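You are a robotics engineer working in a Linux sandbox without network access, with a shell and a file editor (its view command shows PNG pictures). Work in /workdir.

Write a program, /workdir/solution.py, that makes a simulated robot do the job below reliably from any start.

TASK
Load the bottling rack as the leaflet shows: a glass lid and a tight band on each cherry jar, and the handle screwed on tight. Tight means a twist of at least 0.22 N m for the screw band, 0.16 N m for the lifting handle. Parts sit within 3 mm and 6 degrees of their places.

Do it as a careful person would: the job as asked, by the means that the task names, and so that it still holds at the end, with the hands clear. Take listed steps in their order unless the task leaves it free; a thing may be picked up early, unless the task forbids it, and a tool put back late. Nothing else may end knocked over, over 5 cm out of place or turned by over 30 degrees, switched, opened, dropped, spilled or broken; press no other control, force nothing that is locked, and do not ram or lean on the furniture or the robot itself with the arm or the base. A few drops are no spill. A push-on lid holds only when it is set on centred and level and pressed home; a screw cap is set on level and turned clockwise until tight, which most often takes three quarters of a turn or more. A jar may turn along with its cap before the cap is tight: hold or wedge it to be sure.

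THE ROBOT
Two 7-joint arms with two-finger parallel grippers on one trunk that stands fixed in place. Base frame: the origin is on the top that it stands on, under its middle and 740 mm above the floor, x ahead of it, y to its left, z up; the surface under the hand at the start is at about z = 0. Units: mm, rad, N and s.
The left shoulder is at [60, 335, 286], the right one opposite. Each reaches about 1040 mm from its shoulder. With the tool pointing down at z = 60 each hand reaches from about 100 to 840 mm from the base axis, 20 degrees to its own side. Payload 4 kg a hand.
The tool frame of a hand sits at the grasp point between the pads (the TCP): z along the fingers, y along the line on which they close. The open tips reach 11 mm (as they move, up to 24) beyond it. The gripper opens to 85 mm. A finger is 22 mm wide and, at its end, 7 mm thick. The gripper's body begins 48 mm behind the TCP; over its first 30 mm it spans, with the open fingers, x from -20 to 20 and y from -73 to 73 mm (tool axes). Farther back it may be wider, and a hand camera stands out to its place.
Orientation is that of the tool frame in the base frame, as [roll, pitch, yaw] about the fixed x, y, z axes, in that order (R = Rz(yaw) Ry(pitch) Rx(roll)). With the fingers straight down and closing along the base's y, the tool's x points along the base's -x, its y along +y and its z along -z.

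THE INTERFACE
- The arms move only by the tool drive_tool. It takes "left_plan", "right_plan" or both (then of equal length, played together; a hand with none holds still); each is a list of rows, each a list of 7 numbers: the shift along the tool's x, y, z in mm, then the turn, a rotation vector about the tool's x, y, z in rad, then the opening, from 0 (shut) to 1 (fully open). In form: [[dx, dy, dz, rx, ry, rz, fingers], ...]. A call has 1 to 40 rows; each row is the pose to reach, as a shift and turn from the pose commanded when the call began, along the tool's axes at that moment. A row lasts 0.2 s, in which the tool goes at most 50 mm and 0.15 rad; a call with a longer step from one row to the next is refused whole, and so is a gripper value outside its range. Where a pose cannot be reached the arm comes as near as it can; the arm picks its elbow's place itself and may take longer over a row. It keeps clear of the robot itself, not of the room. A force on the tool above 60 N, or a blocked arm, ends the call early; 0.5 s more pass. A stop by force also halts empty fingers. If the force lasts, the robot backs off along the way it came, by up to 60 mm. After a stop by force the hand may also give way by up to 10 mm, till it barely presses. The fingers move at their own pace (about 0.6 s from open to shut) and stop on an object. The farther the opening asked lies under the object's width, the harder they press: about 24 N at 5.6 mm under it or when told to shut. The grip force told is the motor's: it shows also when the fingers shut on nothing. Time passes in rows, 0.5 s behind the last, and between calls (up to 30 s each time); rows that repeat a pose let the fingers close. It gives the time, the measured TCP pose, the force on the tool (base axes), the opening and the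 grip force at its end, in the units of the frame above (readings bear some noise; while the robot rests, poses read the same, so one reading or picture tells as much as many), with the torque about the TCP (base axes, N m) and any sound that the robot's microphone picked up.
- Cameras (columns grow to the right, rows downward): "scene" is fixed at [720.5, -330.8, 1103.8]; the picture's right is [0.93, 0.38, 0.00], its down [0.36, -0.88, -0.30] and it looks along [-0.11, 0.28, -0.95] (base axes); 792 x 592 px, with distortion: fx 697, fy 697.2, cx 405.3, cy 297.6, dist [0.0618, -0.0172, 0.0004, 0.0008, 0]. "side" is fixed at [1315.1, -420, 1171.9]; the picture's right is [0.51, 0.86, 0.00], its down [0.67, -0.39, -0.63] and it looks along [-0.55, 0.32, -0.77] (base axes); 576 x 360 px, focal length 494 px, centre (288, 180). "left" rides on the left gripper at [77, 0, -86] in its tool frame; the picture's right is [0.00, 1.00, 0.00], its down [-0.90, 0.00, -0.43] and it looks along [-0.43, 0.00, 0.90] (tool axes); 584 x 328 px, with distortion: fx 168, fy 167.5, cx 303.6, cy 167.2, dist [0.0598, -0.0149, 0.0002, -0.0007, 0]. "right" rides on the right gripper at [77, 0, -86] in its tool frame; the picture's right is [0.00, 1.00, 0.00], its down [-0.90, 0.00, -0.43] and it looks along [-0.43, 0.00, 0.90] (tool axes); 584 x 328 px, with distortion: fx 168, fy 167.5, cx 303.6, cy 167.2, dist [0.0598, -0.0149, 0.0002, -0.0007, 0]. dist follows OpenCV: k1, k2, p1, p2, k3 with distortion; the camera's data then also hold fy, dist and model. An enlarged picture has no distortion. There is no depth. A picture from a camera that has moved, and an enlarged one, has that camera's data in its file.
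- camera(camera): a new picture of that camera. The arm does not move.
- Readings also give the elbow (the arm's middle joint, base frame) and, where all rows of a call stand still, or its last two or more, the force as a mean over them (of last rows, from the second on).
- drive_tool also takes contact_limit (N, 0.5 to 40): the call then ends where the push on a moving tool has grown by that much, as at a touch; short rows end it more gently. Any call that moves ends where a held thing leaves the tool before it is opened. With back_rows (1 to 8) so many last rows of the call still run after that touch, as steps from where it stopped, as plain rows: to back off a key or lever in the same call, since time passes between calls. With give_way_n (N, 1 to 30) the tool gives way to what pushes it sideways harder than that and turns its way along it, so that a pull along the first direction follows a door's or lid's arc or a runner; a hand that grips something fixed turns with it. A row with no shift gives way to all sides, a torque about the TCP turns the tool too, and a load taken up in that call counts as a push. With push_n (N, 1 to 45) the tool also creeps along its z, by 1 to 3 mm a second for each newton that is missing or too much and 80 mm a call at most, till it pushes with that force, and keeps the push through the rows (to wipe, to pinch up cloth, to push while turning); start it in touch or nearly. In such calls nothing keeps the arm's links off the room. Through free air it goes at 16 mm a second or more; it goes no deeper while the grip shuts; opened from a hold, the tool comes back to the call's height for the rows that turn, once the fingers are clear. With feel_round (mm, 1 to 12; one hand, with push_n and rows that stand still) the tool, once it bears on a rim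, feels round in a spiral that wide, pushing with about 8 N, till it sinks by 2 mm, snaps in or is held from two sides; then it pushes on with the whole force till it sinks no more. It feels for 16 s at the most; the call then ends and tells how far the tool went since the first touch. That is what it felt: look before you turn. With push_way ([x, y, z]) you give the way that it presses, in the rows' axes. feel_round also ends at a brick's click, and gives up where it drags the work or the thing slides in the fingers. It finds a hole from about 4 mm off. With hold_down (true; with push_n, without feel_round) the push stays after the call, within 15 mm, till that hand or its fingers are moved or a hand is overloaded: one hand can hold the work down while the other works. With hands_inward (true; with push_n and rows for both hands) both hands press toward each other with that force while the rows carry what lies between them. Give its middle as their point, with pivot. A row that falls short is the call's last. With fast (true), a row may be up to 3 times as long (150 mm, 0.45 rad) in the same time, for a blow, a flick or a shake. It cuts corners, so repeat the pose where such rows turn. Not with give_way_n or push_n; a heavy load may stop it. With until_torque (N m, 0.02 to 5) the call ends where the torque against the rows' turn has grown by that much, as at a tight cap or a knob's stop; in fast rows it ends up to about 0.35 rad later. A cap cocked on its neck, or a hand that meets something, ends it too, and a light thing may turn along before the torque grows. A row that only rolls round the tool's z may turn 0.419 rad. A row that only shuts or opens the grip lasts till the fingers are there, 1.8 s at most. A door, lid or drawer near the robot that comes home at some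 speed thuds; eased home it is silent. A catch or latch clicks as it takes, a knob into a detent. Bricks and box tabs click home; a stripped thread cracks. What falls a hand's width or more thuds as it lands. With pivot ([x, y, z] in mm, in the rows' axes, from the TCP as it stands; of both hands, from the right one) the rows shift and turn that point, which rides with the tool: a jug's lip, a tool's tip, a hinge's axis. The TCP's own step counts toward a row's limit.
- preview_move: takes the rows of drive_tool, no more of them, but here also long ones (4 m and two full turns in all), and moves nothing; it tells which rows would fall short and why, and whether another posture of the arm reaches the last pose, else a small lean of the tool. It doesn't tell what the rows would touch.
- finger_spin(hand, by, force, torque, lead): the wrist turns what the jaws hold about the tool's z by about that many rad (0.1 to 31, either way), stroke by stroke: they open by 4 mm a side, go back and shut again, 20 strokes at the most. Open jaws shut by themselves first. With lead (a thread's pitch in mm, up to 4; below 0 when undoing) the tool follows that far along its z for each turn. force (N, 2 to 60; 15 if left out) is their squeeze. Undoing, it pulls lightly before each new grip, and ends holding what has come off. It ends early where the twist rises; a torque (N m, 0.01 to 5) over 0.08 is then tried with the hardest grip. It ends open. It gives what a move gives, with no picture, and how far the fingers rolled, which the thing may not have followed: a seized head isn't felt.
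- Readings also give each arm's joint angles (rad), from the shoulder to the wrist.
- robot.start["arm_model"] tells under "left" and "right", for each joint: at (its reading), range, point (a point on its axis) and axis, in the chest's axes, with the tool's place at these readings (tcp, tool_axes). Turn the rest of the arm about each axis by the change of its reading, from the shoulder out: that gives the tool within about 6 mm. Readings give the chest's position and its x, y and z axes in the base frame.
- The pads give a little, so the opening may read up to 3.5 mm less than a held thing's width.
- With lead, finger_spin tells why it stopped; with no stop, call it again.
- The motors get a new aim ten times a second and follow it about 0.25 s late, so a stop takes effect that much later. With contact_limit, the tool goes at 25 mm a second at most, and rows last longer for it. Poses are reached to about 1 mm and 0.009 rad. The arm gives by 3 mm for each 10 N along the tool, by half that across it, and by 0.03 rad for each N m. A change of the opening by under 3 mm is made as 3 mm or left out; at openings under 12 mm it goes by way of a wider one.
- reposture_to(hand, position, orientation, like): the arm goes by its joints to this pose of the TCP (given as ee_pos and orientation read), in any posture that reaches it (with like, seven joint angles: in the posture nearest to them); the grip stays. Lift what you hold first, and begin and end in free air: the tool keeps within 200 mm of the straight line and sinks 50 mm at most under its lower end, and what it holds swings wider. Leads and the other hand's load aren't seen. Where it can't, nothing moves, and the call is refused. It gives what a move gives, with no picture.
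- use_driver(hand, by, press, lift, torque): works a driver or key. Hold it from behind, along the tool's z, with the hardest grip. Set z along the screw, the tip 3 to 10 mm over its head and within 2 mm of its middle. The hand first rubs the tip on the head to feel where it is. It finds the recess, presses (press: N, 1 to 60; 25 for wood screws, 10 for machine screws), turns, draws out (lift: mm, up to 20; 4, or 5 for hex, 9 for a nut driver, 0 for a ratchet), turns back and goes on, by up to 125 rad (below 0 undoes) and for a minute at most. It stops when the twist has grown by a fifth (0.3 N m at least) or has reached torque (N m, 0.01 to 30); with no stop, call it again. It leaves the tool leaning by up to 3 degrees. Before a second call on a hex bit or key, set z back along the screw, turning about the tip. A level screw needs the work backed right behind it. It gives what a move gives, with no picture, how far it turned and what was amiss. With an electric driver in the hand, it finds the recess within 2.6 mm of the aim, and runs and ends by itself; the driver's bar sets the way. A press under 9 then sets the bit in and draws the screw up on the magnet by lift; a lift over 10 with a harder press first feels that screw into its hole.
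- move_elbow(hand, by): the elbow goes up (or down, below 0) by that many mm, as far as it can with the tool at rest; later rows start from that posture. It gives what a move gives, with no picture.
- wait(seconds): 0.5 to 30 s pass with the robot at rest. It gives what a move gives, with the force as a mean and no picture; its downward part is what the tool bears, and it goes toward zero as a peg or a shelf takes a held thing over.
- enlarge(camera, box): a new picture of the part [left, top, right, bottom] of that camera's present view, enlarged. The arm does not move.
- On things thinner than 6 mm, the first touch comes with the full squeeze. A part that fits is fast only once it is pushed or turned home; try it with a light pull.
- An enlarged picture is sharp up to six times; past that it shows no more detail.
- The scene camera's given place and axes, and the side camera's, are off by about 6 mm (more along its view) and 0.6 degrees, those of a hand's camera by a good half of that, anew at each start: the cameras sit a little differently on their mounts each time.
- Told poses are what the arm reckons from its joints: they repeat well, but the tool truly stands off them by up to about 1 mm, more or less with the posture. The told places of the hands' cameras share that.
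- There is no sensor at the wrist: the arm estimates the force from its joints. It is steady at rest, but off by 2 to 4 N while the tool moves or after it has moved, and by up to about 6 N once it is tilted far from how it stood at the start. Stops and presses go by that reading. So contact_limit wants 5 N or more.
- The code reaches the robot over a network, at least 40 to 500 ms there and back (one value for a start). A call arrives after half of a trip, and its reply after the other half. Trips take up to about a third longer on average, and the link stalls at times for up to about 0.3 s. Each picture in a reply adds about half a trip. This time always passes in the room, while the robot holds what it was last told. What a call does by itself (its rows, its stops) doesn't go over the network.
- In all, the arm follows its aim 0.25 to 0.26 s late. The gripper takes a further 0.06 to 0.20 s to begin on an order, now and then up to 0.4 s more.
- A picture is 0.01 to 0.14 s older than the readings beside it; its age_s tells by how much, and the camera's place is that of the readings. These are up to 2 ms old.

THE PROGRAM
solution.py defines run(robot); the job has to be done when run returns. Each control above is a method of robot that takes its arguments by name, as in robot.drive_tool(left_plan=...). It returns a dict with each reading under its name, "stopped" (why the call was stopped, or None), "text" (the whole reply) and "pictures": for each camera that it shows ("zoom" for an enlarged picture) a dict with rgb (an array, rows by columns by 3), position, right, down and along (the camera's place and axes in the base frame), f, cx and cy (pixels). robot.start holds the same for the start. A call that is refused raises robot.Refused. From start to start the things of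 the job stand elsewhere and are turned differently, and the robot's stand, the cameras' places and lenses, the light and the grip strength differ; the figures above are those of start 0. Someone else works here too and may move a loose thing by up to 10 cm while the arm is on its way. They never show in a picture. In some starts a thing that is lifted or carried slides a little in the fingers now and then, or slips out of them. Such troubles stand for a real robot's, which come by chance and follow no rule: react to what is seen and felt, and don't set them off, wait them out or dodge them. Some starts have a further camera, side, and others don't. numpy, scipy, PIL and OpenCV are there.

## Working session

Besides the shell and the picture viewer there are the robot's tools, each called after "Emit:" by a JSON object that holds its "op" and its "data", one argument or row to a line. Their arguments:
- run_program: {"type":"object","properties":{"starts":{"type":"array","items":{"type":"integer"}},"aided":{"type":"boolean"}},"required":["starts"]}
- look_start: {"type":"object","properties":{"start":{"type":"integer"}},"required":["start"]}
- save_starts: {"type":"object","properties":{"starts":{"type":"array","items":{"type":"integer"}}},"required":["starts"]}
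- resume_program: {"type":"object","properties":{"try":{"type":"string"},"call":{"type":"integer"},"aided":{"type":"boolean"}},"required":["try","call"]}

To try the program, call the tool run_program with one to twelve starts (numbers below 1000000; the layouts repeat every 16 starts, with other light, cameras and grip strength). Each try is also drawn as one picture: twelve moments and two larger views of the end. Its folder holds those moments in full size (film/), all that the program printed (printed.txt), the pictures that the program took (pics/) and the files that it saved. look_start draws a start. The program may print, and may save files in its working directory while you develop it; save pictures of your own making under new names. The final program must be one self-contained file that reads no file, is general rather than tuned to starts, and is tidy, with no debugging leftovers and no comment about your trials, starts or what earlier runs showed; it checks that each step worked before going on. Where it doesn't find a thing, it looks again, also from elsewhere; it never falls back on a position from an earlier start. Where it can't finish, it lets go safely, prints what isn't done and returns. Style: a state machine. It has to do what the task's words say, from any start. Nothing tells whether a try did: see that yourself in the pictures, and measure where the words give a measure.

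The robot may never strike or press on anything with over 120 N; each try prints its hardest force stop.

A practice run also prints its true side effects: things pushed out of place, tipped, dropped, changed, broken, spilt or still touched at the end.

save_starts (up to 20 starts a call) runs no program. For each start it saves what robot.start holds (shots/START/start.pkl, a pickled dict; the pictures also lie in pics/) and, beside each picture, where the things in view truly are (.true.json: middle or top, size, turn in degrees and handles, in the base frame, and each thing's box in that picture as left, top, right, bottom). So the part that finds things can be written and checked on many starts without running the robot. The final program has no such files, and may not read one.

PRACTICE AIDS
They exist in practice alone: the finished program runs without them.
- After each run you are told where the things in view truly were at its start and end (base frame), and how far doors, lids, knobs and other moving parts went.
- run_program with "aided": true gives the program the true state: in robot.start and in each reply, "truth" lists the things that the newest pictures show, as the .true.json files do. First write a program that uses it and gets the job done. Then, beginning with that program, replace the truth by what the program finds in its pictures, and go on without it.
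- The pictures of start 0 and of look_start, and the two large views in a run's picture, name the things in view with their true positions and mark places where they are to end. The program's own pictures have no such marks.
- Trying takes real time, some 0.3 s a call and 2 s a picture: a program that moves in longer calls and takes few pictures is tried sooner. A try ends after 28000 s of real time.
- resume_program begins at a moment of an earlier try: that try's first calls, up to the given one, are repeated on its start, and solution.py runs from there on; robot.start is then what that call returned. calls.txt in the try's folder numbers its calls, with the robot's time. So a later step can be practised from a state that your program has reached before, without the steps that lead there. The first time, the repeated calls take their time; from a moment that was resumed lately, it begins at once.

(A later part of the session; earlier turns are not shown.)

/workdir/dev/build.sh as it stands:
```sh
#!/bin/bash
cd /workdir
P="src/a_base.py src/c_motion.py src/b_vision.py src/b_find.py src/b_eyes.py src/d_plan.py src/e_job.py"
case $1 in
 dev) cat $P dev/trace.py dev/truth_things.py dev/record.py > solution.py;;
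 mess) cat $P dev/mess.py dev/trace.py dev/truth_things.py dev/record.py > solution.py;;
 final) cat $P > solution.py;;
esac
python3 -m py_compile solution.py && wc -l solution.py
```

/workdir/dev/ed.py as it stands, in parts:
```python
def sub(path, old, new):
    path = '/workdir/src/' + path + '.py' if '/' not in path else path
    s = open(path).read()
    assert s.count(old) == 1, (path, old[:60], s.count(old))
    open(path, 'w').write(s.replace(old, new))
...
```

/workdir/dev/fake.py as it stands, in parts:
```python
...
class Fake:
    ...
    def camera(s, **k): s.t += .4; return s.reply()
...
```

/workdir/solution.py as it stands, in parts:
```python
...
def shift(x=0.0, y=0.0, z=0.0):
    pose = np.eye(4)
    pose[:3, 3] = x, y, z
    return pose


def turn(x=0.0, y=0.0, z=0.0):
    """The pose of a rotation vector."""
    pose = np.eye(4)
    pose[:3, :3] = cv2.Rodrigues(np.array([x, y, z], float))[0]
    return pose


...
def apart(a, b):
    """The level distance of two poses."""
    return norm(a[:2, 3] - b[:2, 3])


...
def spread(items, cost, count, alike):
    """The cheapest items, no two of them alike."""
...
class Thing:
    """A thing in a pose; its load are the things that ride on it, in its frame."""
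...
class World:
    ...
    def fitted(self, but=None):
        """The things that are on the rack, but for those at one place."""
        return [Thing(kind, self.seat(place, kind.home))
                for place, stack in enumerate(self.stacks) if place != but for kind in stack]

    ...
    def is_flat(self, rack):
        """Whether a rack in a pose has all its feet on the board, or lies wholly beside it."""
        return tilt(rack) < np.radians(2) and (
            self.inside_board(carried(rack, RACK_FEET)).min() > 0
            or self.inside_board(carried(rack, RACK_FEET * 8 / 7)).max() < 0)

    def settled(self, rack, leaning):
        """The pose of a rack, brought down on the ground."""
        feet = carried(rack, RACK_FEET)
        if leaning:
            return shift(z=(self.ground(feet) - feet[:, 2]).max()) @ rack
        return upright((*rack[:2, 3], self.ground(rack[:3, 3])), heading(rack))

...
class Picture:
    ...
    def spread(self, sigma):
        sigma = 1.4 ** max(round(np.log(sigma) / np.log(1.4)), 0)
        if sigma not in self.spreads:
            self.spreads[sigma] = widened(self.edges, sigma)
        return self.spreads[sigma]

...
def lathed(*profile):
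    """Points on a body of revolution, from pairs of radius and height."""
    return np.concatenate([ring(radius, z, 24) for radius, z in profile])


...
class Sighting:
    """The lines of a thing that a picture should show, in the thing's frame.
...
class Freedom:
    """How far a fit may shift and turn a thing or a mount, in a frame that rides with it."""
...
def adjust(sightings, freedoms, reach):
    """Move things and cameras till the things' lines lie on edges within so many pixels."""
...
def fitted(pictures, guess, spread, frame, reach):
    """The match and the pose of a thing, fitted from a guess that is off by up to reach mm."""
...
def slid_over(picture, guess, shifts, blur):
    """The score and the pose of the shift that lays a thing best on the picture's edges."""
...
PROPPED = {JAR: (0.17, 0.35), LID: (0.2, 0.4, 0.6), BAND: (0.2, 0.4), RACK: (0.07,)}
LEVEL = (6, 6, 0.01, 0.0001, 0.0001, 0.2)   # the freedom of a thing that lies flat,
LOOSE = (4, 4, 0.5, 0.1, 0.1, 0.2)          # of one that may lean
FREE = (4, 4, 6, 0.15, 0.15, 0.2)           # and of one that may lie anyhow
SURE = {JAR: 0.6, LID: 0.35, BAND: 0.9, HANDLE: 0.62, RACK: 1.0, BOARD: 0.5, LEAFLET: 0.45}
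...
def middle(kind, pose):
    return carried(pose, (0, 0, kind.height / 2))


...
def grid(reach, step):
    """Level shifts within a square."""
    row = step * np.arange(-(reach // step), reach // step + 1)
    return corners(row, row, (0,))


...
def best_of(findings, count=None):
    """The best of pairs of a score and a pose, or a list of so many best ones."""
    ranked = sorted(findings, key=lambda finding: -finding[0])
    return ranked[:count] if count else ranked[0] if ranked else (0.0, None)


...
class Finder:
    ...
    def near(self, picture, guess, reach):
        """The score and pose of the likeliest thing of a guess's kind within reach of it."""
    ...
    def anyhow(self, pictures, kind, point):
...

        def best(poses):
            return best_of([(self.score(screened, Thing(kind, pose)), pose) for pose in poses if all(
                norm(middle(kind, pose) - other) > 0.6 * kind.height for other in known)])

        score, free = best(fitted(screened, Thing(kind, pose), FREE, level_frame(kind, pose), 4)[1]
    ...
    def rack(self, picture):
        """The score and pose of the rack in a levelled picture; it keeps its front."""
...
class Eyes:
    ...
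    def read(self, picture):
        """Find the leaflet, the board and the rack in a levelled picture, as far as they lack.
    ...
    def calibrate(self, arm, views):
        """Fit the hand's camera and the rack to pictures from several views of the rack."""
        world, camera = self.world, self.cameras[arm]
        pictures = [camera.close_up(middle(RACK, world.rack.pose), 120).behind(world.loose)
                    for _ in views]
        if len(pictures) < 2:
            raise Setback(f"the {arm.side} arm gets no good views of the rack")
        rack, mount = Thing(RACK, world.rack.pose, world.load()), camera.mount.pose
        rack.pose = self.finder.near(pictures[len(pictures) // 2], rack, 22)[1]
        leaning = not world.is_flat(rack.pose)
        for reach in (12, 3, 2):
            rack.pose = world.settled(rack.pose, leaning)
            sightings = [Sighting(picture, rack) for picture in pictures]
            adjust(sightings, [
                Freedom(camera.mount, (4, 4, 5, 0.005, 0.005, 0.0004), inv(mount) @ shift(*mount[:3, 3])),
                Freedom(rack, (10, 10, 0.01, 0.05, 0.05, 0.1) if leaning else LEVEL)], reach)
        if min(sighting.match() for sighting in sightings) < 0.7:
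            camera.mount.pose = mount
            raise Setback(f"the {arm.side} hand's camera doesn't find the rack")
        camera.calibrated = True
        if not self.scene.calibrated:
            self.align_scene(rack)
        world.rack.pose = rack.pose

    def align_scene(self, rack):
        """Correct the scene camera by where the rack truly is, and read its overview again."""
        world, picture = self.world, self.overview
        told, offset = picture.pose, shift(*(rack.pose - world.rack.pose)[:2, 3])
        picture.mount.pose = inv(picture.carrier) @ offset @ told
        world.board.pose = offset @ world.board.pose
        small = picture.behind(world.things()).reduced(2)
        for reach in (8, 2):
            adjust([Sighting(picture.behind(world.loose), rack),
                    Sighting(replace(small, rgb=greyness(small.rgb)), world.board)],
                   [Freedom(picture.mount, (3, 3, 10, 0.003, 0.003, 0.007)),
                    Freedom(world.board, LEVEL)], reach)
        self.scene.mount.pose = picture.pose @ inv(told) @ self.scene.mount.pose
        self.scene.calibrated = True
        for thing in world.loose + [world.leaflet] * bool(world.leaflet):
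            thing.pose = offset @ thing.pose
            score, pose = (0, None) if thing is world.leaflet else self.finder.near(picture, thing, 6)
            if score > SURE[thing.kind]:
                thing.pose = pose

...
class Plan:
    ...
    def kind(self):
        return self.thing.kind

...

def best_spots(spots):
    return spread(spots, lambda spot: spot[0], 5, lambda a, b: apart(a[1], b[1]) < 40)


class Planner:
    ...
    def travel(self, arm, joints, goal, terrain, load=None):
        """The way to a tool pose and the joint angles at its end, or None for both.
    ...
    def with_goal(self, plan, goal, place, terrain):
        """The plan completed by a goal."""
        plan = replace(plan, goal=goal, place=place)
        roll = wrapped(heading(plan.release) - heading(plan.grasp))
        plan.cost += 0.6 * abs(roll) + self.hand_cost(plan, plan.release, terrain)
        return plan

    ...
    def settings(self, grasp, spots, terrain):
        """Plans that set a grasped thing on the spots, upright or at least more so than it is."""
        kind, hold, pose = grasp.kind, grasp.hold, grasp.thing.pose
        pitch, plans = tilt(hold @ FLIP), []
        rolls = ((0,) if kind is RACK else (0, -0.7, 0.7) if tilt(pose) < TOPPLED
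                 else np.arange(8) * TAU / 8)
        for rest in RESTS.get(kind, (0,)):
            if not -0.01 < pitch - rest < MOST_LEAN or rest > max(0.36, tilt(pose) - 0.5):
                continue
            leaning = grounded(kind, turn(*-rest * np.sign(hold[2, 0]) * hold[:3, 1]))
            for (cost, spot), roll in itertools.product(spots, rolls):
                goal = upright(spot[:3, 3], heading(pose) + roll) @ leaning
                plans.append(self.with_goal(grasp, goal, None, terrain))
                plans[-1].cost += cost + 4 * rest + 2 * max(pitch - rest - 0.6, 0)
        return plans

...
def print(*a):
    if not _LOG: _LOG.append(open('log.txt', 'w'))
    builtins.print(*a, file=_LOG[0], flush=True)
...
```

```bash
cd /workdir; cat src/b_vision.py
```

```text
# ------------------------------------------------------------------------------- pictures
#
# Pixels are complex numbers, column + i row. An edge in a picture is a complex number too,
# whose angle is twice the edge's direction and whose size is its strength.

WORKSPACE = np.array([(-150, -750), (1250, 750)])


def sampled(image, pixels):
    if np.iscomplexobj(image):
        pairs = image.view(np.float32).reshape(*image.shape, 2)
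        return sampled(pairs, pixels).view(np.complex64)[..., 0]
    places = np.ascontiguousarray(np.atleast_2d(pixels), np.complex64)
    return cv2.remap(image, places.view(np.float32).reshape(*places.shape, 2), None,
                     cv2.INTER_LINEAR, borderMode=cv2.BORDER_CONSTANT)


def blurred(image, sigma):
    if np.iscomplexobj(image):
        return blurred(image.real, sigma) + 1j * blurred(image.imag, sigma)
    return cv2.GaussianBlur(image, (0, 0), sigma)


def edge_field(rgb):
    """The edges of a picture; 1 is about the weakest that stands out from the grain."""
    tone = np.log(blurred(rgb, 0.9) + 25)
    doubled = ((cv2.Scharr(tone, -1, 0, 1) - 1j * cv2.Scharr(tone, -1, 1, 0)) ** 2).sum(axis=2)
    strength = np.sqrt(np.abs(doubled)) + 1e-6
    grain = np.median(strength[(rgb[..., 0] > 0) | ~rgb.any()])
    return doubled / strength / np.clip(3 * grain, 0.35, 0.9)


def widened(edges, sigma):
    """The edges, thinned to lines of like strength and then spread over some pixels."""
    strength = np.abs(edges)
    rows, columns = np.indices(strength.shape, np.float32)
    here, across = columns + 1j * rows, 1j * np.sqrt(edges / (strength + 1e-6))
    crest = strength >= np.maximum(sampled(strength, here + across),
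                                   sampled(strength, here - across))
    lines = edges * crest * strength / (1 + strength ** 2)
    return (blurred(lines, sigma) * sigma * TAU ** 0.5).astype(np.complex64)


def planes(points, margin=0.0):
    """The convex solid of the points, as the planes that bound it."""
    return np.unique(ConvexHull(points).equations.round(4), axis=0) - (0, 0, 0, margin)


def hidden(points, eye, solids):
    """Which points have one of the solids between them and the eye."""
    covered = np.zeros(len(points), bool)
    for solid in solids:
        far, near = points @ solid[:, :3].T + solid[:, 3], solid[:, :3] @ eye + solid[:, 3]
        share = far / np.where(far == near, 1e-9, far - near)
        enter = np.where(far > 0, np.where(near >= 0, 2, share), 0).max(axis=1)
        covered |= enter < np.where((near > 0) & (far <= 0), share, 1).min(axis=1)
    return covered


@dataclass(eq=False)
class Mount:
    """A camera's pose on what carries it."""
    pose: np.ndarray = field(default_factory=shift)


@dataclass(eq=False)
class Picture:
    """A picture without distortion; screens are the solids that may block its view."""
    rgb: np.ndarray
    carrier: np.ndarray
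    mount: Mount
    focal: float
    centre: complex
    screens: list = field(default_factory=list)
    spreads: dict = field(default_factory=dict, init=False)

    @classmethod
    def of(cls, data, carrier, mount, screens):
        return cls(data["rgb"].astype(np.float32) + 1, carrier, mount, data["f"],
                   complex(data["cx"] - 0.5, data["cy"] - 0.5), screens)

    @classmethod
    def levelled(cls, tiles, cell):
        """Tiles from one place as a picture that looks straight down, at cell mm to the pixel.

        What no tile shows is black."""
        eye, (near, right), (far, left) = tiles[0].eye, *WORKSPACE
        size = int((far - near) / cell), int((left - right) / cell)
        whole = cls(np.zeros((*size[::-1], 3), np.float32), shift(*eye) @ FLIP, Mount(),
                    eye[2] / cell, complex(eye[0] - near, left - eye[1]) / cell, tiles[0].screens)
        total = np.zeros(size[::-1], np.float32)
        for tile in tiles:
            warp = whole.projection @ inv(tile.projection)
            inward = cv2.distanceTransform(tile.filled.astype(np.uint8), cv2.DIST_L1, 3)
            weight = cv2.warpPerspective(np.minimum(inward, 60) * tile.focal ** 3, warp, size)
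            whole.rgb += cv2.warpPerspective(tile.rgb, warp, size) * weight[..., None]
            total += weight
        whole.rgb /= np.maximum(total, 1)[..., None]
        return whole

    @property
    def pose(self):
        return self.carrier @ self.mount.pose

    @property
    def eye(self):
        return self.pose[:3, 3]

    @property
    def projection(self):
        """The matrix that takes directions to pixels."""
        return np.array([[self.focal, 0, self.centre.real], [0, self.focal, self.centre.imag],
                         [0, 0, 1]]) @ self.pose[:3, :3].T

    @cached_property
    def filled(self):
        """1 where the picture has content, away from its borders."""
        return cv2.erode((self.rgb[..., 0] > 0).astype(np.float32), np.ones((9, 9)), borderValue=0)

    @cached_property
    def edges(self):
        return edge_field(self.rgb) * self.filled

    def spread(self, sigma):
        sigma = 1.4 ** max(round(np.log(sigma) / np.log(1.4)), 0)
        if sigma not in self.spreads:
            self.spreads[sigma] = widened(self.edges, sigma)
        return self.spreads[sigma]

    def scale(self, points):
        """Pixels to the mm at points."""
        return self.focal / np.maximum(carried(inv(self.pose), points)[..., 2], 1)

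    def pixels(self, points):
        local = carried(inv(self.pose), points)
        return self.centre + self.focal * (local[..., 0] + 1j * local[..., 1]) / np.maximum(
            local[..., 2], 1)

    def lines(self, ends):
        """The pixels and directions of short lines (n, 2, 3)."""
        a, b = self.pixels(ends).T
        return (a + b) / 2, (b - a) / (np.abs(b - a) + 1e-9)

    def shows(self, points):
        """Which points lie in the picture and behind no screen."""
        inside = sampled(self.filled, self.pixels(points))[0] > 0.5
        return inside & ~hidden(points, self.eye, self.screens)

    def point(self, pixel, height):
        """The point at a height that a pixel shows."""
        ray = np.stack([pixel.real, pixel.imag, np.ones(np.shape(pixel))], -1)
        ray = ray @ inv(self.projection).T
        return self.eye + ray * (height - self.eye[2]) / ray[..., 2:]

    def blanked(self):
        """A levelled picture with black where screens hide the table."""
        rows, columns = np.indices(self.rgb.shape[:2])[:, 2::4, 2::4]
        points = self.point((columns + 1j * rows).ravel(), BOARD.height)
        clear = ~hidden(points, self.eye, self.screens).reshape(rows.shape)
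        clear = cv2.resize(clear.astype(np.float32), self.rgb.shape[1::-1]) > 0.5
        return replace(self, rgb=self.rgb * clear[..., None])

    def reduced(self, factor):
        """The picture with pixels so many times as large."""
        rows, columns = np.array(self.rgb.shape[:2]) // factor
        rgb, filled = (cv2.resize(image[:rows * factor, :columns * factor], (columns, rows),
                                  interpolation=cv2.INTER_AREA) for image in (self.rgb, self.filled))
        return replace(self, rgb=rgb * (filled[..., None] > 0.5), focal=self.focal / factor,
                       centre=(self.centre + 0.5 + 0.5j) / factor - 0.5 - 0.5j)

    def round_about(self, point, radius):
        """The part of the picture round a point."""
        pixel, half = self.pixels(point), radius * self.scale(point)
        rows, columns = self.rgb.shape[:2]
        left = int(np.clip(pixel.real - half, 0, columns - 16))
        top = int(np.clip(pixel.imag - half, 0, rows - 16))
        part = self.rgb[top:max(int(pixel.imag + half), top + 16),
                        left:max(int(pixel.real + half), left + 16)]
        return replace(self, rgb=part, centre=self.centre - complex(left, top))

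    def behind(self, things):
        """The picture with things for further screens."""
        picture = copy(self)
        picture.screens = self.screens + bodies(things)
        return picture

    def nearest_edges(self, pixels, ways, reach):
        """For lines: how far to the side the likeliest edge runs, and how clear that is."""
        offsets = np.arange(-int(2 * reach) - 2, int(2 * reach) + 3)
        cuts = sampled(self.edges, pixels[:, None] + 1j * ways[:, None] * offsets)
        cuts = cuts * np.conj(ways[:, None]) ** 2
        cuts = np.maximum(cuts.real - np.abs(cuts.imag), 0)
        before, middle, after = cuts[:, :-2], cuts[:, 1:-1], cuts[:, 2:]
        crest = (middle > before) & (middle >= after)
        bend = 2 * middle - before - after + 1e-9
        places = offsets[1:-1] + crest * (after - before) / (2 * bend)
        clearness = crest * middle ** 2 / (1 + middle ** 2) * np.exp(-0.5 * (places / reach) ** 2)
        best = np.arange(len(pixels)), clearness.argmax(axis=1)
        return places[best], clearness[best]


# ------------------------------------------------------------------------------- looks of things
#
# An edge of a thing is a closed row of vertices in its frame; the eye is given in that frame.
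# For fitting, edges are cut into lines: an array (n, 2, 3) of the ends of 1 mm dashes.

def dashes(vertices, spacing):
    sides = np.roll(vertices, -1, axis=0) - vertices
    lengths = norm(sides, axis=1) + 1e-9
    run = np.cumsum(lengths)
    count = int(run[-1] / spacing) + 1
    places = (np.arange(count) + 0.5) * run[-1] / count
    k = np.searchsorted(run, places)
    ways = sides[k] / lengths[k, None]
    middles = vertices[k] + ways * (places - run[k] + lengths[k])[:, None]
    return np.stack([middles - ways / 2, middles + ways / 2], axis=1)


def circle(radius, z):
    return ring(radius, z, 60)


def hexagon(flats, z):
    return ring(flats / 3 ** 0.5, z, 6)


def rectangle(half, z, radius=0.01):
    rim = ring(radius, z, 40, TAU / 80)
    return rim + np.sign(rim) * (half[0] - radius, half[1] - radius, 0)


def lathed(*profile):
    """Points on a body of revolution, from pairs of radius and height."""
    return np.concatenate([ring(radius, z, 24) for radius, z in profile])


def contour(points, eye):
    """The outline of the convex body of the points."""
    rays = points - eye
    axes = np.linalg.svd(rays.mean(axis=0)[None])[2]
    flat = (rays @ axes[1:].T / (rays @ axes[:1].T)).astype(np.float32)
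    return points[cv2.convexHull(flat, returnPoints=False)[:, 0]]


def facing(lines, eye, sense=1):
    """The part of an anticlockwise edge whose outer (or inner) wall faces the eye."""
    way, toward = lines[:, 1] - lines[:, 0], eye - lines[:, 0]
    return lines[sense * (toward[:, 0] * way[:, 1] - toward[:, 1] * way[:, 0]) > 0]


CHERRY = lathed(*[(7.3 * np.cos(angle), 7.3 * np.sin(angle)) for angle in np.arange(-1.2, 1.6, 0.3)])
CHERRIES = ring(8.65, 56, 3)
GLASS = np.r_[hexagon(50, 0), hexagon(50, 51.7)]
SYRUP = np.r_[hexagon(44.2, 6.3), hexagon(44.2, 50), hexagon(36.5, 56.7)]
SYRUP_SOLID = planes(SYRUP, -0.3)
SKIRT = np.r_[circle(25.6, 0), circle(25.6, 21)]
BAR = carried(shift(z=111) @ turn(y=np.pi / 2), lathed(
    (6.5, -34), (8.3, -33.2), (9, -31.5), (9, 31.5), (8.3, 33.2), (6.5, 34)))
STEM = lathed((4, 20), (4, 104))
SOCKET = lathed((8.3, 0), (8.3, 16))
PLATE = rectangle((80, 80), 7, 18.5)
PAGE = np.array([(side * LEAFLET_HALF[0], -LEAFLET_HALF[1], 0) + up * LEAFLET_SLOPE
                 for side, up in ((-1, 0), (1, 0), (1, 1), (-1, 1))])
STAND = np.r_[PAGE, corners(*np.outer(LEAFLET_HALF, (-1, 1)), (0,))]


@lru_cache(None)
def body(kind):
    """The convex solids of a thing that hide what lies behind them."""
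    shapes = {JAR: [GLASS, lathed((21, 50), (21, 72))], LID: [lathed((21, 7), (21, 14))],
              BAND: [SKIRT[::3]], HANDLE: [BAR[::2], STEM[::3], SOCKET[::2]], LEAFLET: [STAND],
              RACK: [np.r_[hexagon(56, 8), hexagon(56, 22)] + (*pocket, 0) for pocket in POCKETS]}
    return [planes(shape, -0.3) for shape in shapes.get(kind, [])]


def bodies(things):
    return [solid @ inv(thing.pose) for thing in things for solid in body(thing.kind)]


def glass_lines(eye, cut):
    return [cut(circle(21.5, 72)), cut(circle(17.5, 71)), facing(cut(circle(21.8, 59.3)), eye),
            facing(cut(hexagon(50, 51.7)), eye), facing(cut(hexagon(44.2, 50)), eye),
            cut(contour(GLASS, eye)), cut(contour(SYRUP, eye))]


def jar_lines(eye, cut):
    cherries = np.concatenate([cut(contour(CHERRY + centre, eye)) for centre in CHERRIES])
    if eye[2] - 56 > 0.8 * norm(eye[:2]):
        return glass_lines(eye, cut) + [cherries]
    foot, shoulder, top = SYRUP.reshape(3, 6, 3)
    faces = np.concatenate([cut(np.array([foot[k - 1], foot[k], shoulder[k], shoulder[k - 1]]))
                            for k in range(6)] + [cut(top), cherries])
    return [faces[~hidden(faces[:, 0], eye, [SYRUP_SOLID])], cut(contour(SYRUP, eye)),
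            cut(contour(GLASS, eye)), cut(circle(21.5, 72))]


def lid_lines(eye, cut):
    if eye[2] < 0:
        return [cut(circle(21.4, 7)), facing(cut(circle(21.2, 13)), eye),
                facing(cut(circle(16.7, 6)), eye), facing(cut(circle(16.5, 0.7)), eye, -1)]
    return [cut(circle(21.25, 14)), cut(circle(16.45, 8.3)), cut(circle(21.5, 9.4)),
            facing(cut(circle(21.5, 7.5)), eye)]


def band_lines(eye, cut):
    if eye[2] > 0:
        return [cut(contour(SKIRT, eye)), cut(circle(16.7, 21)), facing(cut(circle(25.6, 21)), eye)]
    hole = cut(circle(16.7, 19.8))
    through = hole[:, 0] + (eye - hole[:, 0]) * 19.8 / (19.8 - eye[2])
    return [cut(contour(SKIRT, eye)), cut(circle(23, 0)), facing(cut(circle(25.6, 0)), eye),
            hole[norm(through, axis=1) < 23]]


def handle_lines(eye, cut):
    bar, stem, socket = (cut(contour(points, eye)) for points in (BAR, STEM, SOCKET))
    return [lines[~hidden(lines[:, 0], eye, body(HANDLE))] for lines in (bar, stem, socket)]


def rack_lines(eye, cut):
    walls, hollows = [cut(PLATE), cut(circle(9.5, 11))], []
    for pocket in POCKETS:
        there = eye - (*pocket, 0)
        walls += [facing(cut(hexagon(57.1, z)), there) + (*pocket, 0) for z in (7, 22.6)]
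        hollows += [cut(hexagon(54.2, 22.6)) + (*pocket, 0),
                    facing(cut(hexagon(51.6, 7)), there, -1) + (*pocket, 0)]
    walls = np.concatenate(walls)
    return [walls[~hidden(walls[:, 0], eye, body(RACK))], *hollows]


LINES = {JAR: jar_lines, LID: lid_lines, BAND: band_lines, HANDLE: handle_lines, RACK: rack_lines,
         BOARD: lambda eye, cut: [cut(rectangle(BOARD_HALF, BOARD.height))],
         LEAFLET: lambda eye, cut: [cut(PAGE)]}
SPACING = {JAR: 2.4, LID: 1.7, BAND: 1.6, HANDLE: 1.4, RACK: 3.5, BOARD: 8, LEAFLET: 6}


def lines_of(thing, eye, spacing):
    """The lines that an eye sees of a thing and its load, all in the thing's frame.

    Jars that belong to a load may be turned by a sixth, so their cherries are left out."""
    parts = [Thing(thing.kind, shift()), *(thing.load or ())]
    found = []
    for part in parts:
        drawing = glass_lines if part.kind is JAR and thing.load is not None else LINES[part.kind]
        edges = drawing(carried(inv(part.pose), eye), lambda edge: dashes(edge, spacing))
        lines = carried(part.pose, np.concatenate(edges))
        others = bodies(other for other in parts if other is not part)
        found.append(lines[~hidden(lines[:, 0], eye, others)])
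    return np.concatenate(found)


# ------------------------------------------------------------------------------- fitting

def sectors(pixels, count):
    """The indices of the pixels, in so many groups by their bearing from their middle."""
    return np.array_split(np.argsort(np.angle((pixels - pixels.mean()) * np.exp(0.3j))), count)


class Sighting:
    """The lines of a thing that a picture should show, in the thing's frame.

    Lines that lie within the blur (in pixels) of each other share their weight."""

    def __init__(self, picture, thing, blur=1.0, sparse=1.0):
        self.picture, self.thing = picture, thing
        eye, spacing = carried(inv(thing.pose), picture.eye), SPACING[thing.kind] * sparse
        lines = lines_of(thing, eye, spacing)
        self.lines = lines[picture.shows(carried(thing.pose, lines[:, 0]))]
        pixels, ways = (values.astype(np.complex64) for values in picture.lines(self.ends))
        gaps = (pixels - pixels[:, None]) * np.conj(ways[:, None])
        stride = np.float32(spacing * picture.scale(self.ends[:, :1]))
        overlap = (np.maximum(1 - np.abs(gaps.real) / stride, 0)
                   * np.maximum(1 - np.abs(gaps.imag) / np.float32(3 * blur), 0)
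                   * np.maximum((ways ** 2 * np.conj(ways[:, None]) ** 2).real, 0))
        self.weights = sparse / np.maximum(overlap.sum(axis=1), 1)

    @property
    def ends(self):
        return carried(self.thing.pose, self.lines)

    def misfit(self, reach):
        """For each line: how far off its edge runs, how clear that is, and how the offset
        changes with a shift of the line."""
        picture, ends = self.picture, self.ends
        pixels, ways = picture.lines(ends)
        offsets, clearness = picture.nearest_edges(pixels, ways, reach)
        normals, rays = 1j * ways, (pixels - picture.centre) / picture.focal
        slopes = np.c_[normals.real, normals.imag, -(normals * np.conj(rays)).real]
        return offsets, clearness, slopes @ picture.pose[:3, :3].T * picture.scale(ends[:, :1])

    def evidence(self, clearness):
        """About 1 where a whole thing stands out clearly."""
        return clearness @ self.weights / np.sqrt(200 * max(self.weights.sum(), 60))

    def match(self):
        return self.evidence(self.misfit(1.0)[1]) if len(self.lines) else 0.0

    def closure(self):
        """How clear the lines are on their weaker sides; about 0 for a chance likeness."""
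        if len(self.lines) < 24:
            return 0.0
        clearness = self.misfit(1.0)[1]
        sides = sectors(self.picture.lines(self.ends)[0], 8)
        return np.mean(sorted(clearness[side].mean() for side in sides)[:3])


@dataclass
class Freedom:
    """How far a fit may shift and turn a thing or a mount, in a frame that rides with it."""
    target: object
    spread: tuple
    frame: np.ndarray = field(default_factory=shift)


def adjust(sightings, freedoms, reach):
    """Move things and cameras till the things' lines lie on edges within so many pixels."""
    starts = [freedom.target.pose for freedom in freedoms]
    spread = np.concatenate([freedom.spread for freedom in freedoms])
    moved = np.zeros(len(spread))
    for reach in np.r_[np.geomspace(max(reach, 1.5), 1, 8), 1, 1]:
        matrix, pull = np.eye(len(spread)), -moved
        for sighting in (sighting for sighting in sightings if len(sighting.lines)):
            offsets, clearness, slopes = sighting.misfit(reach)
            points = sighting.ends[:, 0]
            columns = []
            for freedom in freedoms:
                own = freedom.target is sighting.thing
                sign = own - (freedom.target is sighting.picture.mount)
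                frame = (sighting.thing if own else sighting.picture).pose @ freedom.frame
                columns += [sign * slopes @ frame[:3, :3],
                            sign * np.cross(points - frame[:3, 3], slopes) @ frame[:3, :3]]
            jacobian = np.hstack(columns) * spread
            weights = 0.5 * sighting.weights * clearness / (reach ** 2 + offsets ** 2)
            matrix = matrix + jacobian.T * weights @ jacobian
            pull = pull + jacobian.T * weights @ offsets
        moved = moved + np.linalg.solve(matrix, pull)
        for freedom, start, move in zip(freedoms, starts, (moved * spread).reshape(-1, 6)):
            freedom.target.pose = (start @ freedom.frame @ shift(*move[:3]) @ turn(*move[3:])
                                   @ inv(freedom.frame))


def fitted(pictures, guess, spread, frame, reach):
    """The match and the pose of a thing, fitted from a guess that is off by up to reach mm."""
    thing = copy(guess)
    for pixels in (reach * pictures[0].scale(thing.pose[:3, 3]), 1.5):
        sightings = [Sighting(picture, thing) for picture in pictures]
        adjust(sightings, [Freedom(thing, spread, frame)], pixels)
    return np.mean([sighting.match() for sighting in sightings]), thing.pose


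def slid_over(picture, guess, shifts, blur):
    """The score and the pose of the shift that lays a thing best on the picture's edges."""
    sigma = max(blur * picture.scale(guess.pose[:3, 3]), 1)
    sighting = Sighting(picture, guess, sigma, sparse=2)
    if len(sighting.lines) < 12:
        return 0.0, guess.pose
    ends = sighting.ends
    edges = sampled(picture.spread(sigma), picture.pixels(ends.mean(axis=1) + shifts[:, None]))
    scores = sighting.evidence((edges * np.conj(picture.lines(ends)[1]) ** 2).real)
    return scores.max(), shift(*shifts[scores.argmax()]) @ guess.pose


def peaks(scores, count, distance):
    """The rows and columns of the highest peaks that lie a distance apart."""
    tops = (scores > 0) & (scores == cv2.dilate(scores, np.ones((2 * distance + 1,) * 2)))
    return sorted(map(tuple, np.argwhere(tops)), key=lambda top: -scores[top])[:count]


def correlation(edges, offsets, ways):
    """For each pixel: how well the edges agree with lines at offsets from it."""
    half = int(np.abs(offsets).max()) + 1
    kernel, cells = np.zeros((2 * half + 1,) * 2, np.complex64), np.rint(offsets) + half * (1 + 1j)
    np.add.at(kernel, (cells.imag.astype(int), cells.real.astype(int)), ways ** 2 / len(ways))
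    return sum(cv2.filter2D(part(edges), -1, part(kernel), borderType=cv2.BORDER_CONSTANT)
               for part in (np.real, np.imag))


def likenesses(picture, kind, poses, count, sides=1):
    """Poses where a levelled picture looks most like a thing does from straight above.

    The thing's lines count in so many groups, which should all agree with the picture."""
    edges, maps = picture.spread(1.4), []
    eye = UP * (picture.eye[2] - BOARD.height)
    for pose in poses:
        lines = carried(pose, lines_of(Thing(kind, pose), carried(inv(pose), eye), 1.5))
        pixels, ways = picture.lines(lines + picture.eye - eye)
        maps.append(sum(
            np.sqrt(np.maximum(correlation(edges, pixels[side] - picture.centre, ways[side]), 0))
            for side in sectors(pixels, sides)))
    height, best = BOARD.height + lines[..., 2].mean(), np.argmax(maps, axis=0)
    return [shift(*picture.point(complex(*top[::-1]), height)[:2]) @ poses[best[top]]
            for top in peaks(np.max(maps, axis=0), count, 6)]


def greyness(rgb):
    """A picture that is bright on the board and dark on the table, the mat and the floor."""
    ratio = rgb[..., 2] / (rgb[..., 1] + 1)
    return np.dstack([255 * np.minimum(ratio, 1) ** 2] * 3)


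def redness(rgb):
    """About 1 on cherries and their syrup, 0 on wood, brass and tiles."""
    red, green, blue = np.moveaxis(rgb, -1, 0)
    return np.clip(((red - 2 * green + blue) / (red + 20) - 0.3) / 0.2, 0, 1)


def print_density(rgb):
    """About 1 where dark print stands on pale paper."""
    paper = cv2.morphologyEx(blurred(rgb, 0.7), cv2.MORPH_CLOSE, np.ones((13, 13)))
    pale = np.clip((paper.min(axis=2) / (paper.max(axis=2) + 1) - 0.62) / 0.15, 0, 1)
    ink = (rgb.sum(axis=2) < 0.7 * paper.sum(axis=2)) & (rgb[..., 0] > 0)
    return pale * np.minimum(blurred(ink * pale, 9) / 0.08, 1)
```

```bash
cd /workdir; dev/build.sh final; awk 'length>100 {print FILENAME": "FNR": "$0}' src/*.py; python3 -m pyflakes solution.py 2>&1 | head; python3 -m pycodestyle --max-line-length=100 solution.py 2>&1 | head -3; python3 - <<'E'
import re,ast
s=open('/workdir/solution.py').read()
t=ast.parse(s)
names=set()
for n in ast.walk(t):
    if isinstance(n,(ast.FunctionDef,ast.ClassDef)): names.add(n.name)
    if isinstance(n,ast.Name) and isinstance(n.ctx,ast.Store): names.add(n.id)
    if isinstance(n,ast.Attribute) and isinstance(n.ctx,ast.Store): names.add(n.attr)
    if isinstance(n,ast.alias): names.add(n.asname or n.name)
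for n in sorted(names):
    if len(re.findall(r'\b'+n+r'\b',s))<2: print('once',n)
E
cat dev/f9.py dev/plab.py; cat dev/mess.py
```

```text
2451 solution.py
src/b_eyes.py: 180:                 Freedom(camera.mount, (4, 4, 5, 0.005, 0.005, 0.0004), inv(mount) @ shift(*mount[:3, 3])),
src/b_eyes.py: 206:             score, pose = (0, None) if thing is world.leaflet else self.finder.near(picture, thing, 6)
src/b_find.py: 235:             return best_of([(self.score(screened, Thing(kind, pose)), pose) for pose in poses if all(
src/b_find.py: 270:         _, pose = best_of([slid_over(picture, Thing(kind, home.pose @ turn(z=roll)), grid(3, 1), 0.8)
src/b_find.py: 272:         match, pose = fitted([picture], Thing(kind, pose), (2, 2, 1, 0.02, 0.02, 0.05), shift(), 1.5)
src/b_vision.py: 169:                                   interpolation=cv2.INTER_AREA) for image in (self.rgb, self.filled))
src/b_vision.py: 253: CHERRY = lathed(*[(7.3 * np.cos(angle), 7.3 * np.sin(angle)) for angle in np.arange(-1.2, 1.6, 0.3)])
src/d_plan.py: 147:         for cost, goal in spread(goals, lambda goal: goal[0], 3, lambda a, b: apart(a[1], b[1]) < 60):
src/d_plan.py: 308:         """Plans that set a grasped thing on the spots; those that right it most are the cheapest."""
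src/d_plan.py: 321:                 plans[-1].cost += cost + 4 * rest + 2 * max(pitch - rest - 0.6, 0) + 20 * (not gains)
python3.13: No module named pyflakes
python3.13: No module named pycodestyle
once approach
once choose
once let_go
once recover
once retake
once screw
once set_aside
once set_in
once tighten
"""Plans for the recorded fallen poses."""
exec(open('/workdir/dev/plab.py').read())
C = pickle.load(open('/workdir/dev/cases.pkl', 'rb'))
for run, i, name, pose in C:
    if sys.argv[1:] and f'{run[1:3]}_{run[9:]}_{i}' not in sys.argv[1:]: continue
    kind = KINDS[name]; job = job_at(records(run)[i], joints={'x': 0}); w = job.world; P = job.planner; thing = Thing(kind, pose); w.loose.append(thing)
    G = []; g0 = P.grasps
    def grasps(*a): G[:] = g0(*a); return G
    P.grasps = grasps
    t0 = time.time(); plan = P.fitting(thing) or P.staging(thing)
    print(f"{run[1:3]}_{run[9:]}_{i} {kind.name} tilt {np.degrees(tilt(pose)):.0f} at {carried(inv(w.rack.pose), middle(kind, pose)).round()} grasps {len(G)}", 'NONE' if not plan else f"{plan.arm.side[0]} {plan.place} pitch {np.degrees(tilt(plan.hold @ FLIP)):.0f} tool {np.degrees(tilt(plan.grasp @ FLIP)):.0f}>{np.degrees(tilt(plan.release @ FLIP)):.0f} rest {np.degrees(tilt(plan.goal)):.0f} c {plan.cost:.0f}", f'{time.time() - t0:.0f}s', flush=True)
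    if not plan and G:
        T = P.terrain(thing); spots = P.free_spots(thing); S = [p for g in G for p in P.settings(g, spots, T) if p.cost < np.inf]
        print('   spots', len(spots), 'settings', len(S), [(g.arm.side[0], round(np.degrees(tilt(g.hold @ FLIP))), g.width) for g in G[:8]])
"""Planner experiments on recorded situations."""
exec(open('/workdir/dev/lab.py').read())
import types
for _f in ('src/d_plan.py', 'src/e_job.py'): exec(compile(open('/workdir/' + _f).read(), _f, 'exec'))
class _Refused(Exception): pass
def job_at(r, joints=None):
    st = pickle.load(open('/workdir/shots/0/start.pkl', 'rb'))
    job = Job(types.SimpleNamespace(start=st, Refused=_Refused))
    w = believed(r); job.world.__dict__.update(w.__dict__)
    for a in job.arms:
        put(a, (joints or r.get('joints') or {}).get(a.side, Arm.REST)); a.can_follow = lambda path: True
        a.move = lambda path, a=a, **k: put(a, a.follow(a.joints, path))
        a.reset_posture = lambda a=a: put(a, Arm.REST)
    return job
def put(a, q):
    T = a.forward(q)[0]; R = a.link.readings
    R[a.side + '_joint angles'] = q; R[a.side + '_ee_pos'] = T[:3, 3]; R[a.side + '_orientation'] = Rotation.from_matrix(T[:3, :3]).as_euler('xyz')
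def why(a, joints, path):
    for goal in in_steps(a.forward(joints)[0], path, 50):
        q = a.follow(joints, [goal])
        if q is None: return 'fails at %s from q %s' % (goal[:3, 3].round(), joints.round(2))
        joints = q
    return 'ok q %s' % joints.round(1)

# ---- development only: lets go of things on the way and feigns faults, to practise the recovery
import random
_ODDS = {JAR: 0.25, LID: 0.25, BAND: 0.25, HANDLE: 0.6, RACK: 0}
def _rng(job):
    if not hasattr(job, 'rng'):
        job.rng = random.Random(int(job.link.robot.start['pictures']['scene']['rgb'][::7, ::7].sum())); job.drops = Counter()
    return job.rng
_carry = Job.carry
def _messy(self):
    plan, arm, w, rng = self.plan, self.plan.arm, self.world, _rng(self)
    if plan.place is None or self.drops[plan.kind] >= 1 or rng.random() > _ODDS[plan.kind]:
        return _carry(self)
    self.drops[plan.kind] += 1
    path = self.planner.carry(plan, arm.joints, self.planner.terrain(without=plan.thing))
    poses = in_steps(arm.pose, path, 30) + [path[-1]]
    k = rng.randrange(2, len(poses))
    rows = as_rows(arm.pose, (poses + [poses[-1]] * 3)[:k + 3], 0.0)[:40]
    for r in rows[max(k - 1, 0):]: r[6] = (plan.width + 5) / 85
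    arm.drive(rows); arm.grip(0)
    raise Setback('DROP %s row %d/%d over %s' % (plan.kind.name, k, len(poses), carried(inv(w.rack.pose), (poses[k] @ inv(plan.hold))[:3, 3]).round()))
Job.carry = _messy
def _feigned(name, odds):
    f = getattr(Job, name)
    def g(self, *a):
        rng = _rng(self)
        if not self.drops[name, self.plan.kind is HANDLE] and rng.random() < odds * (3 if self.plan.kind is HANDLE else 1):
            self.drops[name, self.plan.kind is HANDLE] += 1; raise Setback('FEIGNED in ' + name)
        return f(self, *a)
    setattr(Job, name, g)
_feigned('regrip', 0.03); _feigned('aim', 0.03)
```

```bash
cd /workdir; cat dev/ed.py; python3 - <<'E'
exec(open('dev/ed.py').read())
sub('b_eyes', '''        leaning = not world.is_flat(rack.pose)
        for reach in (12, 3, 2):
            rack.pose = world.settled(rack.pose, leaning)
            sightings = [Sighting(picture, rack) for picture in pictures]
            adjust(sightings, [
                Freedom(camera.mount, (4, 4, 5, 0.005, 0.005, 0.0004), inv(mount) @ shift(*mount[:3, 3])),
                Freedom(rack, (10, 10, 0.01, 0.05, 0.05, 0.1) if leaning else LEVEL)], reach)
''', '''        leaning, tool_axes = not world.is_flat(rack.pose), inv(mount) @ shift(*mount[:3, 3])
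        freedoms = [Freedom(camera.mount, (4, 4, 5, 0.005, 0.005, 0.0004), tool_axes),
                    Freedom(rack, (10, 10, 0.01, 0.05, 0.05, 0.1) if leaning else LEVEL)]
        for reach in (12, 3, 2):
            rack.pose = world.settled(rack.pose, leaning)
            sightings = [Sighting(picture, rack) for picture in pictures]
            adjust(sightings, freedoms, reach)
''')
sub('b_eyes', '''        for thing in world.loose + [world.leaflet] * bool(world.leaflet):
            thing.pose = offset @ thing.pose
            score, pose = (0, None) if thing is world.leaflet else self.finder.near(picture, thing, 6)
            if score > SURE[thing.kind]:
''', '''        if world.leaflet:
            world.leaflet.pose = offset @ world.leaflet.pose
        for thing in world.loose:
            thing.pose = offset @ thing.pose
            score, pose = self.finder.near(picture, thing, 6)
            if score > SURE[thing.kind]:
''')
sub('b_find', '''        def best(poses):
            return best_of([(self.score(screened, Thing(kind, pose)), pose) for pose in poses if all(
                norm(middle(kind, pose) - other) > 0.6 * kind.height for other in known)])
''', '''        def is_new(pose):
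            return all(norm(middle(kind, pose) - other) > 0.6 * kind.height for other in known)

        def best(poses):
            return best_of([(self.score(screened, Thing(kind, pose)), pose)
                            for pose in poses if is_new(pose)])
''')
sub('b_find', '''        _, pose = best_of([slid_over(picture, Thing(kind, home.pose @ turn(z=roll)), grid(3, 1), 0.8)
                           for roll in rolls])
        match, pose = fitted([picture], Thing(kind, pose), (2, 2, 1, 0.02, 0.02, 0.05), shift(), 1.5)
''', '''        guesses = [Thing(kind, home.pose @ turn(z=roll)) for roll in rolls]
        _, pose = best_of([slid_over(picture, guess, grid(3, 1), 0.8) for guess in guesses])
        match, pose = fitted([picture], Thing(kind, pose), SEATED, shift(), 1.5)
''')
sub('b_find', '''LEVEL = (6, 6, 0.01, 0.0001, 0.0001, 0.2)   # the freedom of a thing that lies flat,
''', '''LEVEL = (6, 6, 0.01, 0.0001, 0.0001, 0.2)   # the freedom of a thing that lies flat,
SEATED = (2, 2, 1, 0.02, 0.02, 0.05)        # of one that sits on the rack,
''')
sub('b_vision', '''        rgb, filled = (cv2.resize(image[:rows * factor, :columns * factor], (columns, rows),
                                  interpolation=cv2.INTER_AREA) for image in (self.rgb, self.filled))
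''', '''        rgb, filled = (cv2.resize(image[:rows * factor, :columns * factor], (columns, rows),
                                  interpolation=cv2.INTER_AREA)
                       for image in (self.rgb, self.filled))
''')
sub('b_vision', '''CHERRY = lathed(*[(7.3 * np.cos(angle), 7.3 * np.sin(angle)) for angle in np.arange(-1.2, 1.6, 0.3)])
''', '''CHERRY = 7.3 * lathed(*[(np.cos(angle), np.sin(angle)) for angle in np.arange(-1.2, 1.6, 0.3)])
''')
sub('d_plan', '''        for cost, goal in spread(goals, lambda goal: goal[0], 3, lambda a, b: apart(a[1], b[1]) < 60):
            path, _ = self.travel(arm, arm.joints, goal, terrain) if cost < np.inf else (None, None)
''', '''        for _, goal in best_spots([goal for goal in goals if goal[0] < np.inf], 3, 60):
            path, _ = self.travel(arm, arm.joints, goal, terrain)
''')
sub('d_plan', '''def best_spots(spots):
    return spread(spots, lambda spot: spot[0], 5, lambda a, b: apart(a[1], b[1]) < 40)
''', '''def best_spots(spots, count=5, distance=40):
    """The cheapest of pairs of a cost and a pose that lie a distance apart."""
    return spread(spots, lambda spot: spot[0], count, lambda a, b: apart(a[1], b[1]) < distance)
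''')
sub('d_plan', '''"""Plans that set a grasped thing on the spots; those that right it most are the cheapest."""''', '''"""Plans that set a grasped thing on the spots, the cheaper the more they right it."""''')
sub('d_plan', '''                plans.append(self.with_goal(grasp, goal, None, terrain))
                plans[-1].cost += cost + 4 * rest + 2 * max(pitch - rest - 0.6, 0) + 20 * (not gains)
''', '''                plan = self.with_goal(grasp, goal, None, terrain)
                plan.cost += cost + 4 * rest + 2 * max(pitch - rest - 0.6, 0) + 20 * (not gains)
                plans.append(plan)
''')
E
head -c 3 src/c_motion.py | od -c | head -1; sed -i '1i\\' src/c_motion.py; dev/build.sh final; awk 'length>100 {print FILENAME": "FNR": "$0}' src/*.py; grep -n -B3 -- '^# -----' solution.py | cut -c1-60 | head -60; dev/build.sh dev
```

```text
def sub(path, old, new):
    path = '/workdir/src/' + path + '.py' if '/' not in path else path
    s = open(path).read()
    assert s.count(old) == 1, (path, old[:60], s.count(old))
    open(path, 'w').write(s.replace(old, new))
def between(path, start, end, new):
    """Replace from start up to (not including) end."""
    path = '/workdir/src/' + path + '.py' if '/' not in path else path
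    s = open(path).read()
    assert s.count(start) == 1, (path, start[:60], s.count(start))
    a = s.index(start); b = s.index(end, a) if end else len(s)
    open(path, 'w').write(s[:a] + new + s[b:])
0000000  \n   #    
2461 solution.py
21-    """A step did not go as planned."""
22-
23-
24:# -------------------------------------------------------
--
99-    return chosen
100-
101-
102:# ------------------------------------------------------
--
249-        return next((kind for kind in PARTS if self.plac
250-
251-
252:# ------------------------------------------------------
--
387-    return rows
388-
389-
390:# ------------------------------------------------------
--
589-
590-
591-
592:# ------------------------------------------------------
--
791-        return places[best], clearness[best]
792-
793-
794:# ------------------------------------------------------
--
940-    return np.concatenate(found)
941-
942-
943:# ------------------------------------------------------
--
1103-    return pale * np.minimum(blurred(ink * pale, 9) / 0
1104-
1105-
1106:# -----------------------------------------------------
--
1418-                    world.loose.append(Thing(kind, pose
1419-
1420-
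1421:# -----------------------------------------------------
--
1677-        return pose if sits else None
1678-
1679-
1680:# -----------------------------------------------------
--
2011-            [plan for grasp in grasps for plan in self.
2012-
2013-
2014:# -----------------------------------------------------
2604 solution.py
```

```bash
cd /workdir; python3 - <<'E'
s=open('src/c_motion.py').read().rstrip('\n')+'\n'; open('src/c_motion.py','w').write(s)
E
dev/build.sh dev
```

```text
2603 solution.py
```

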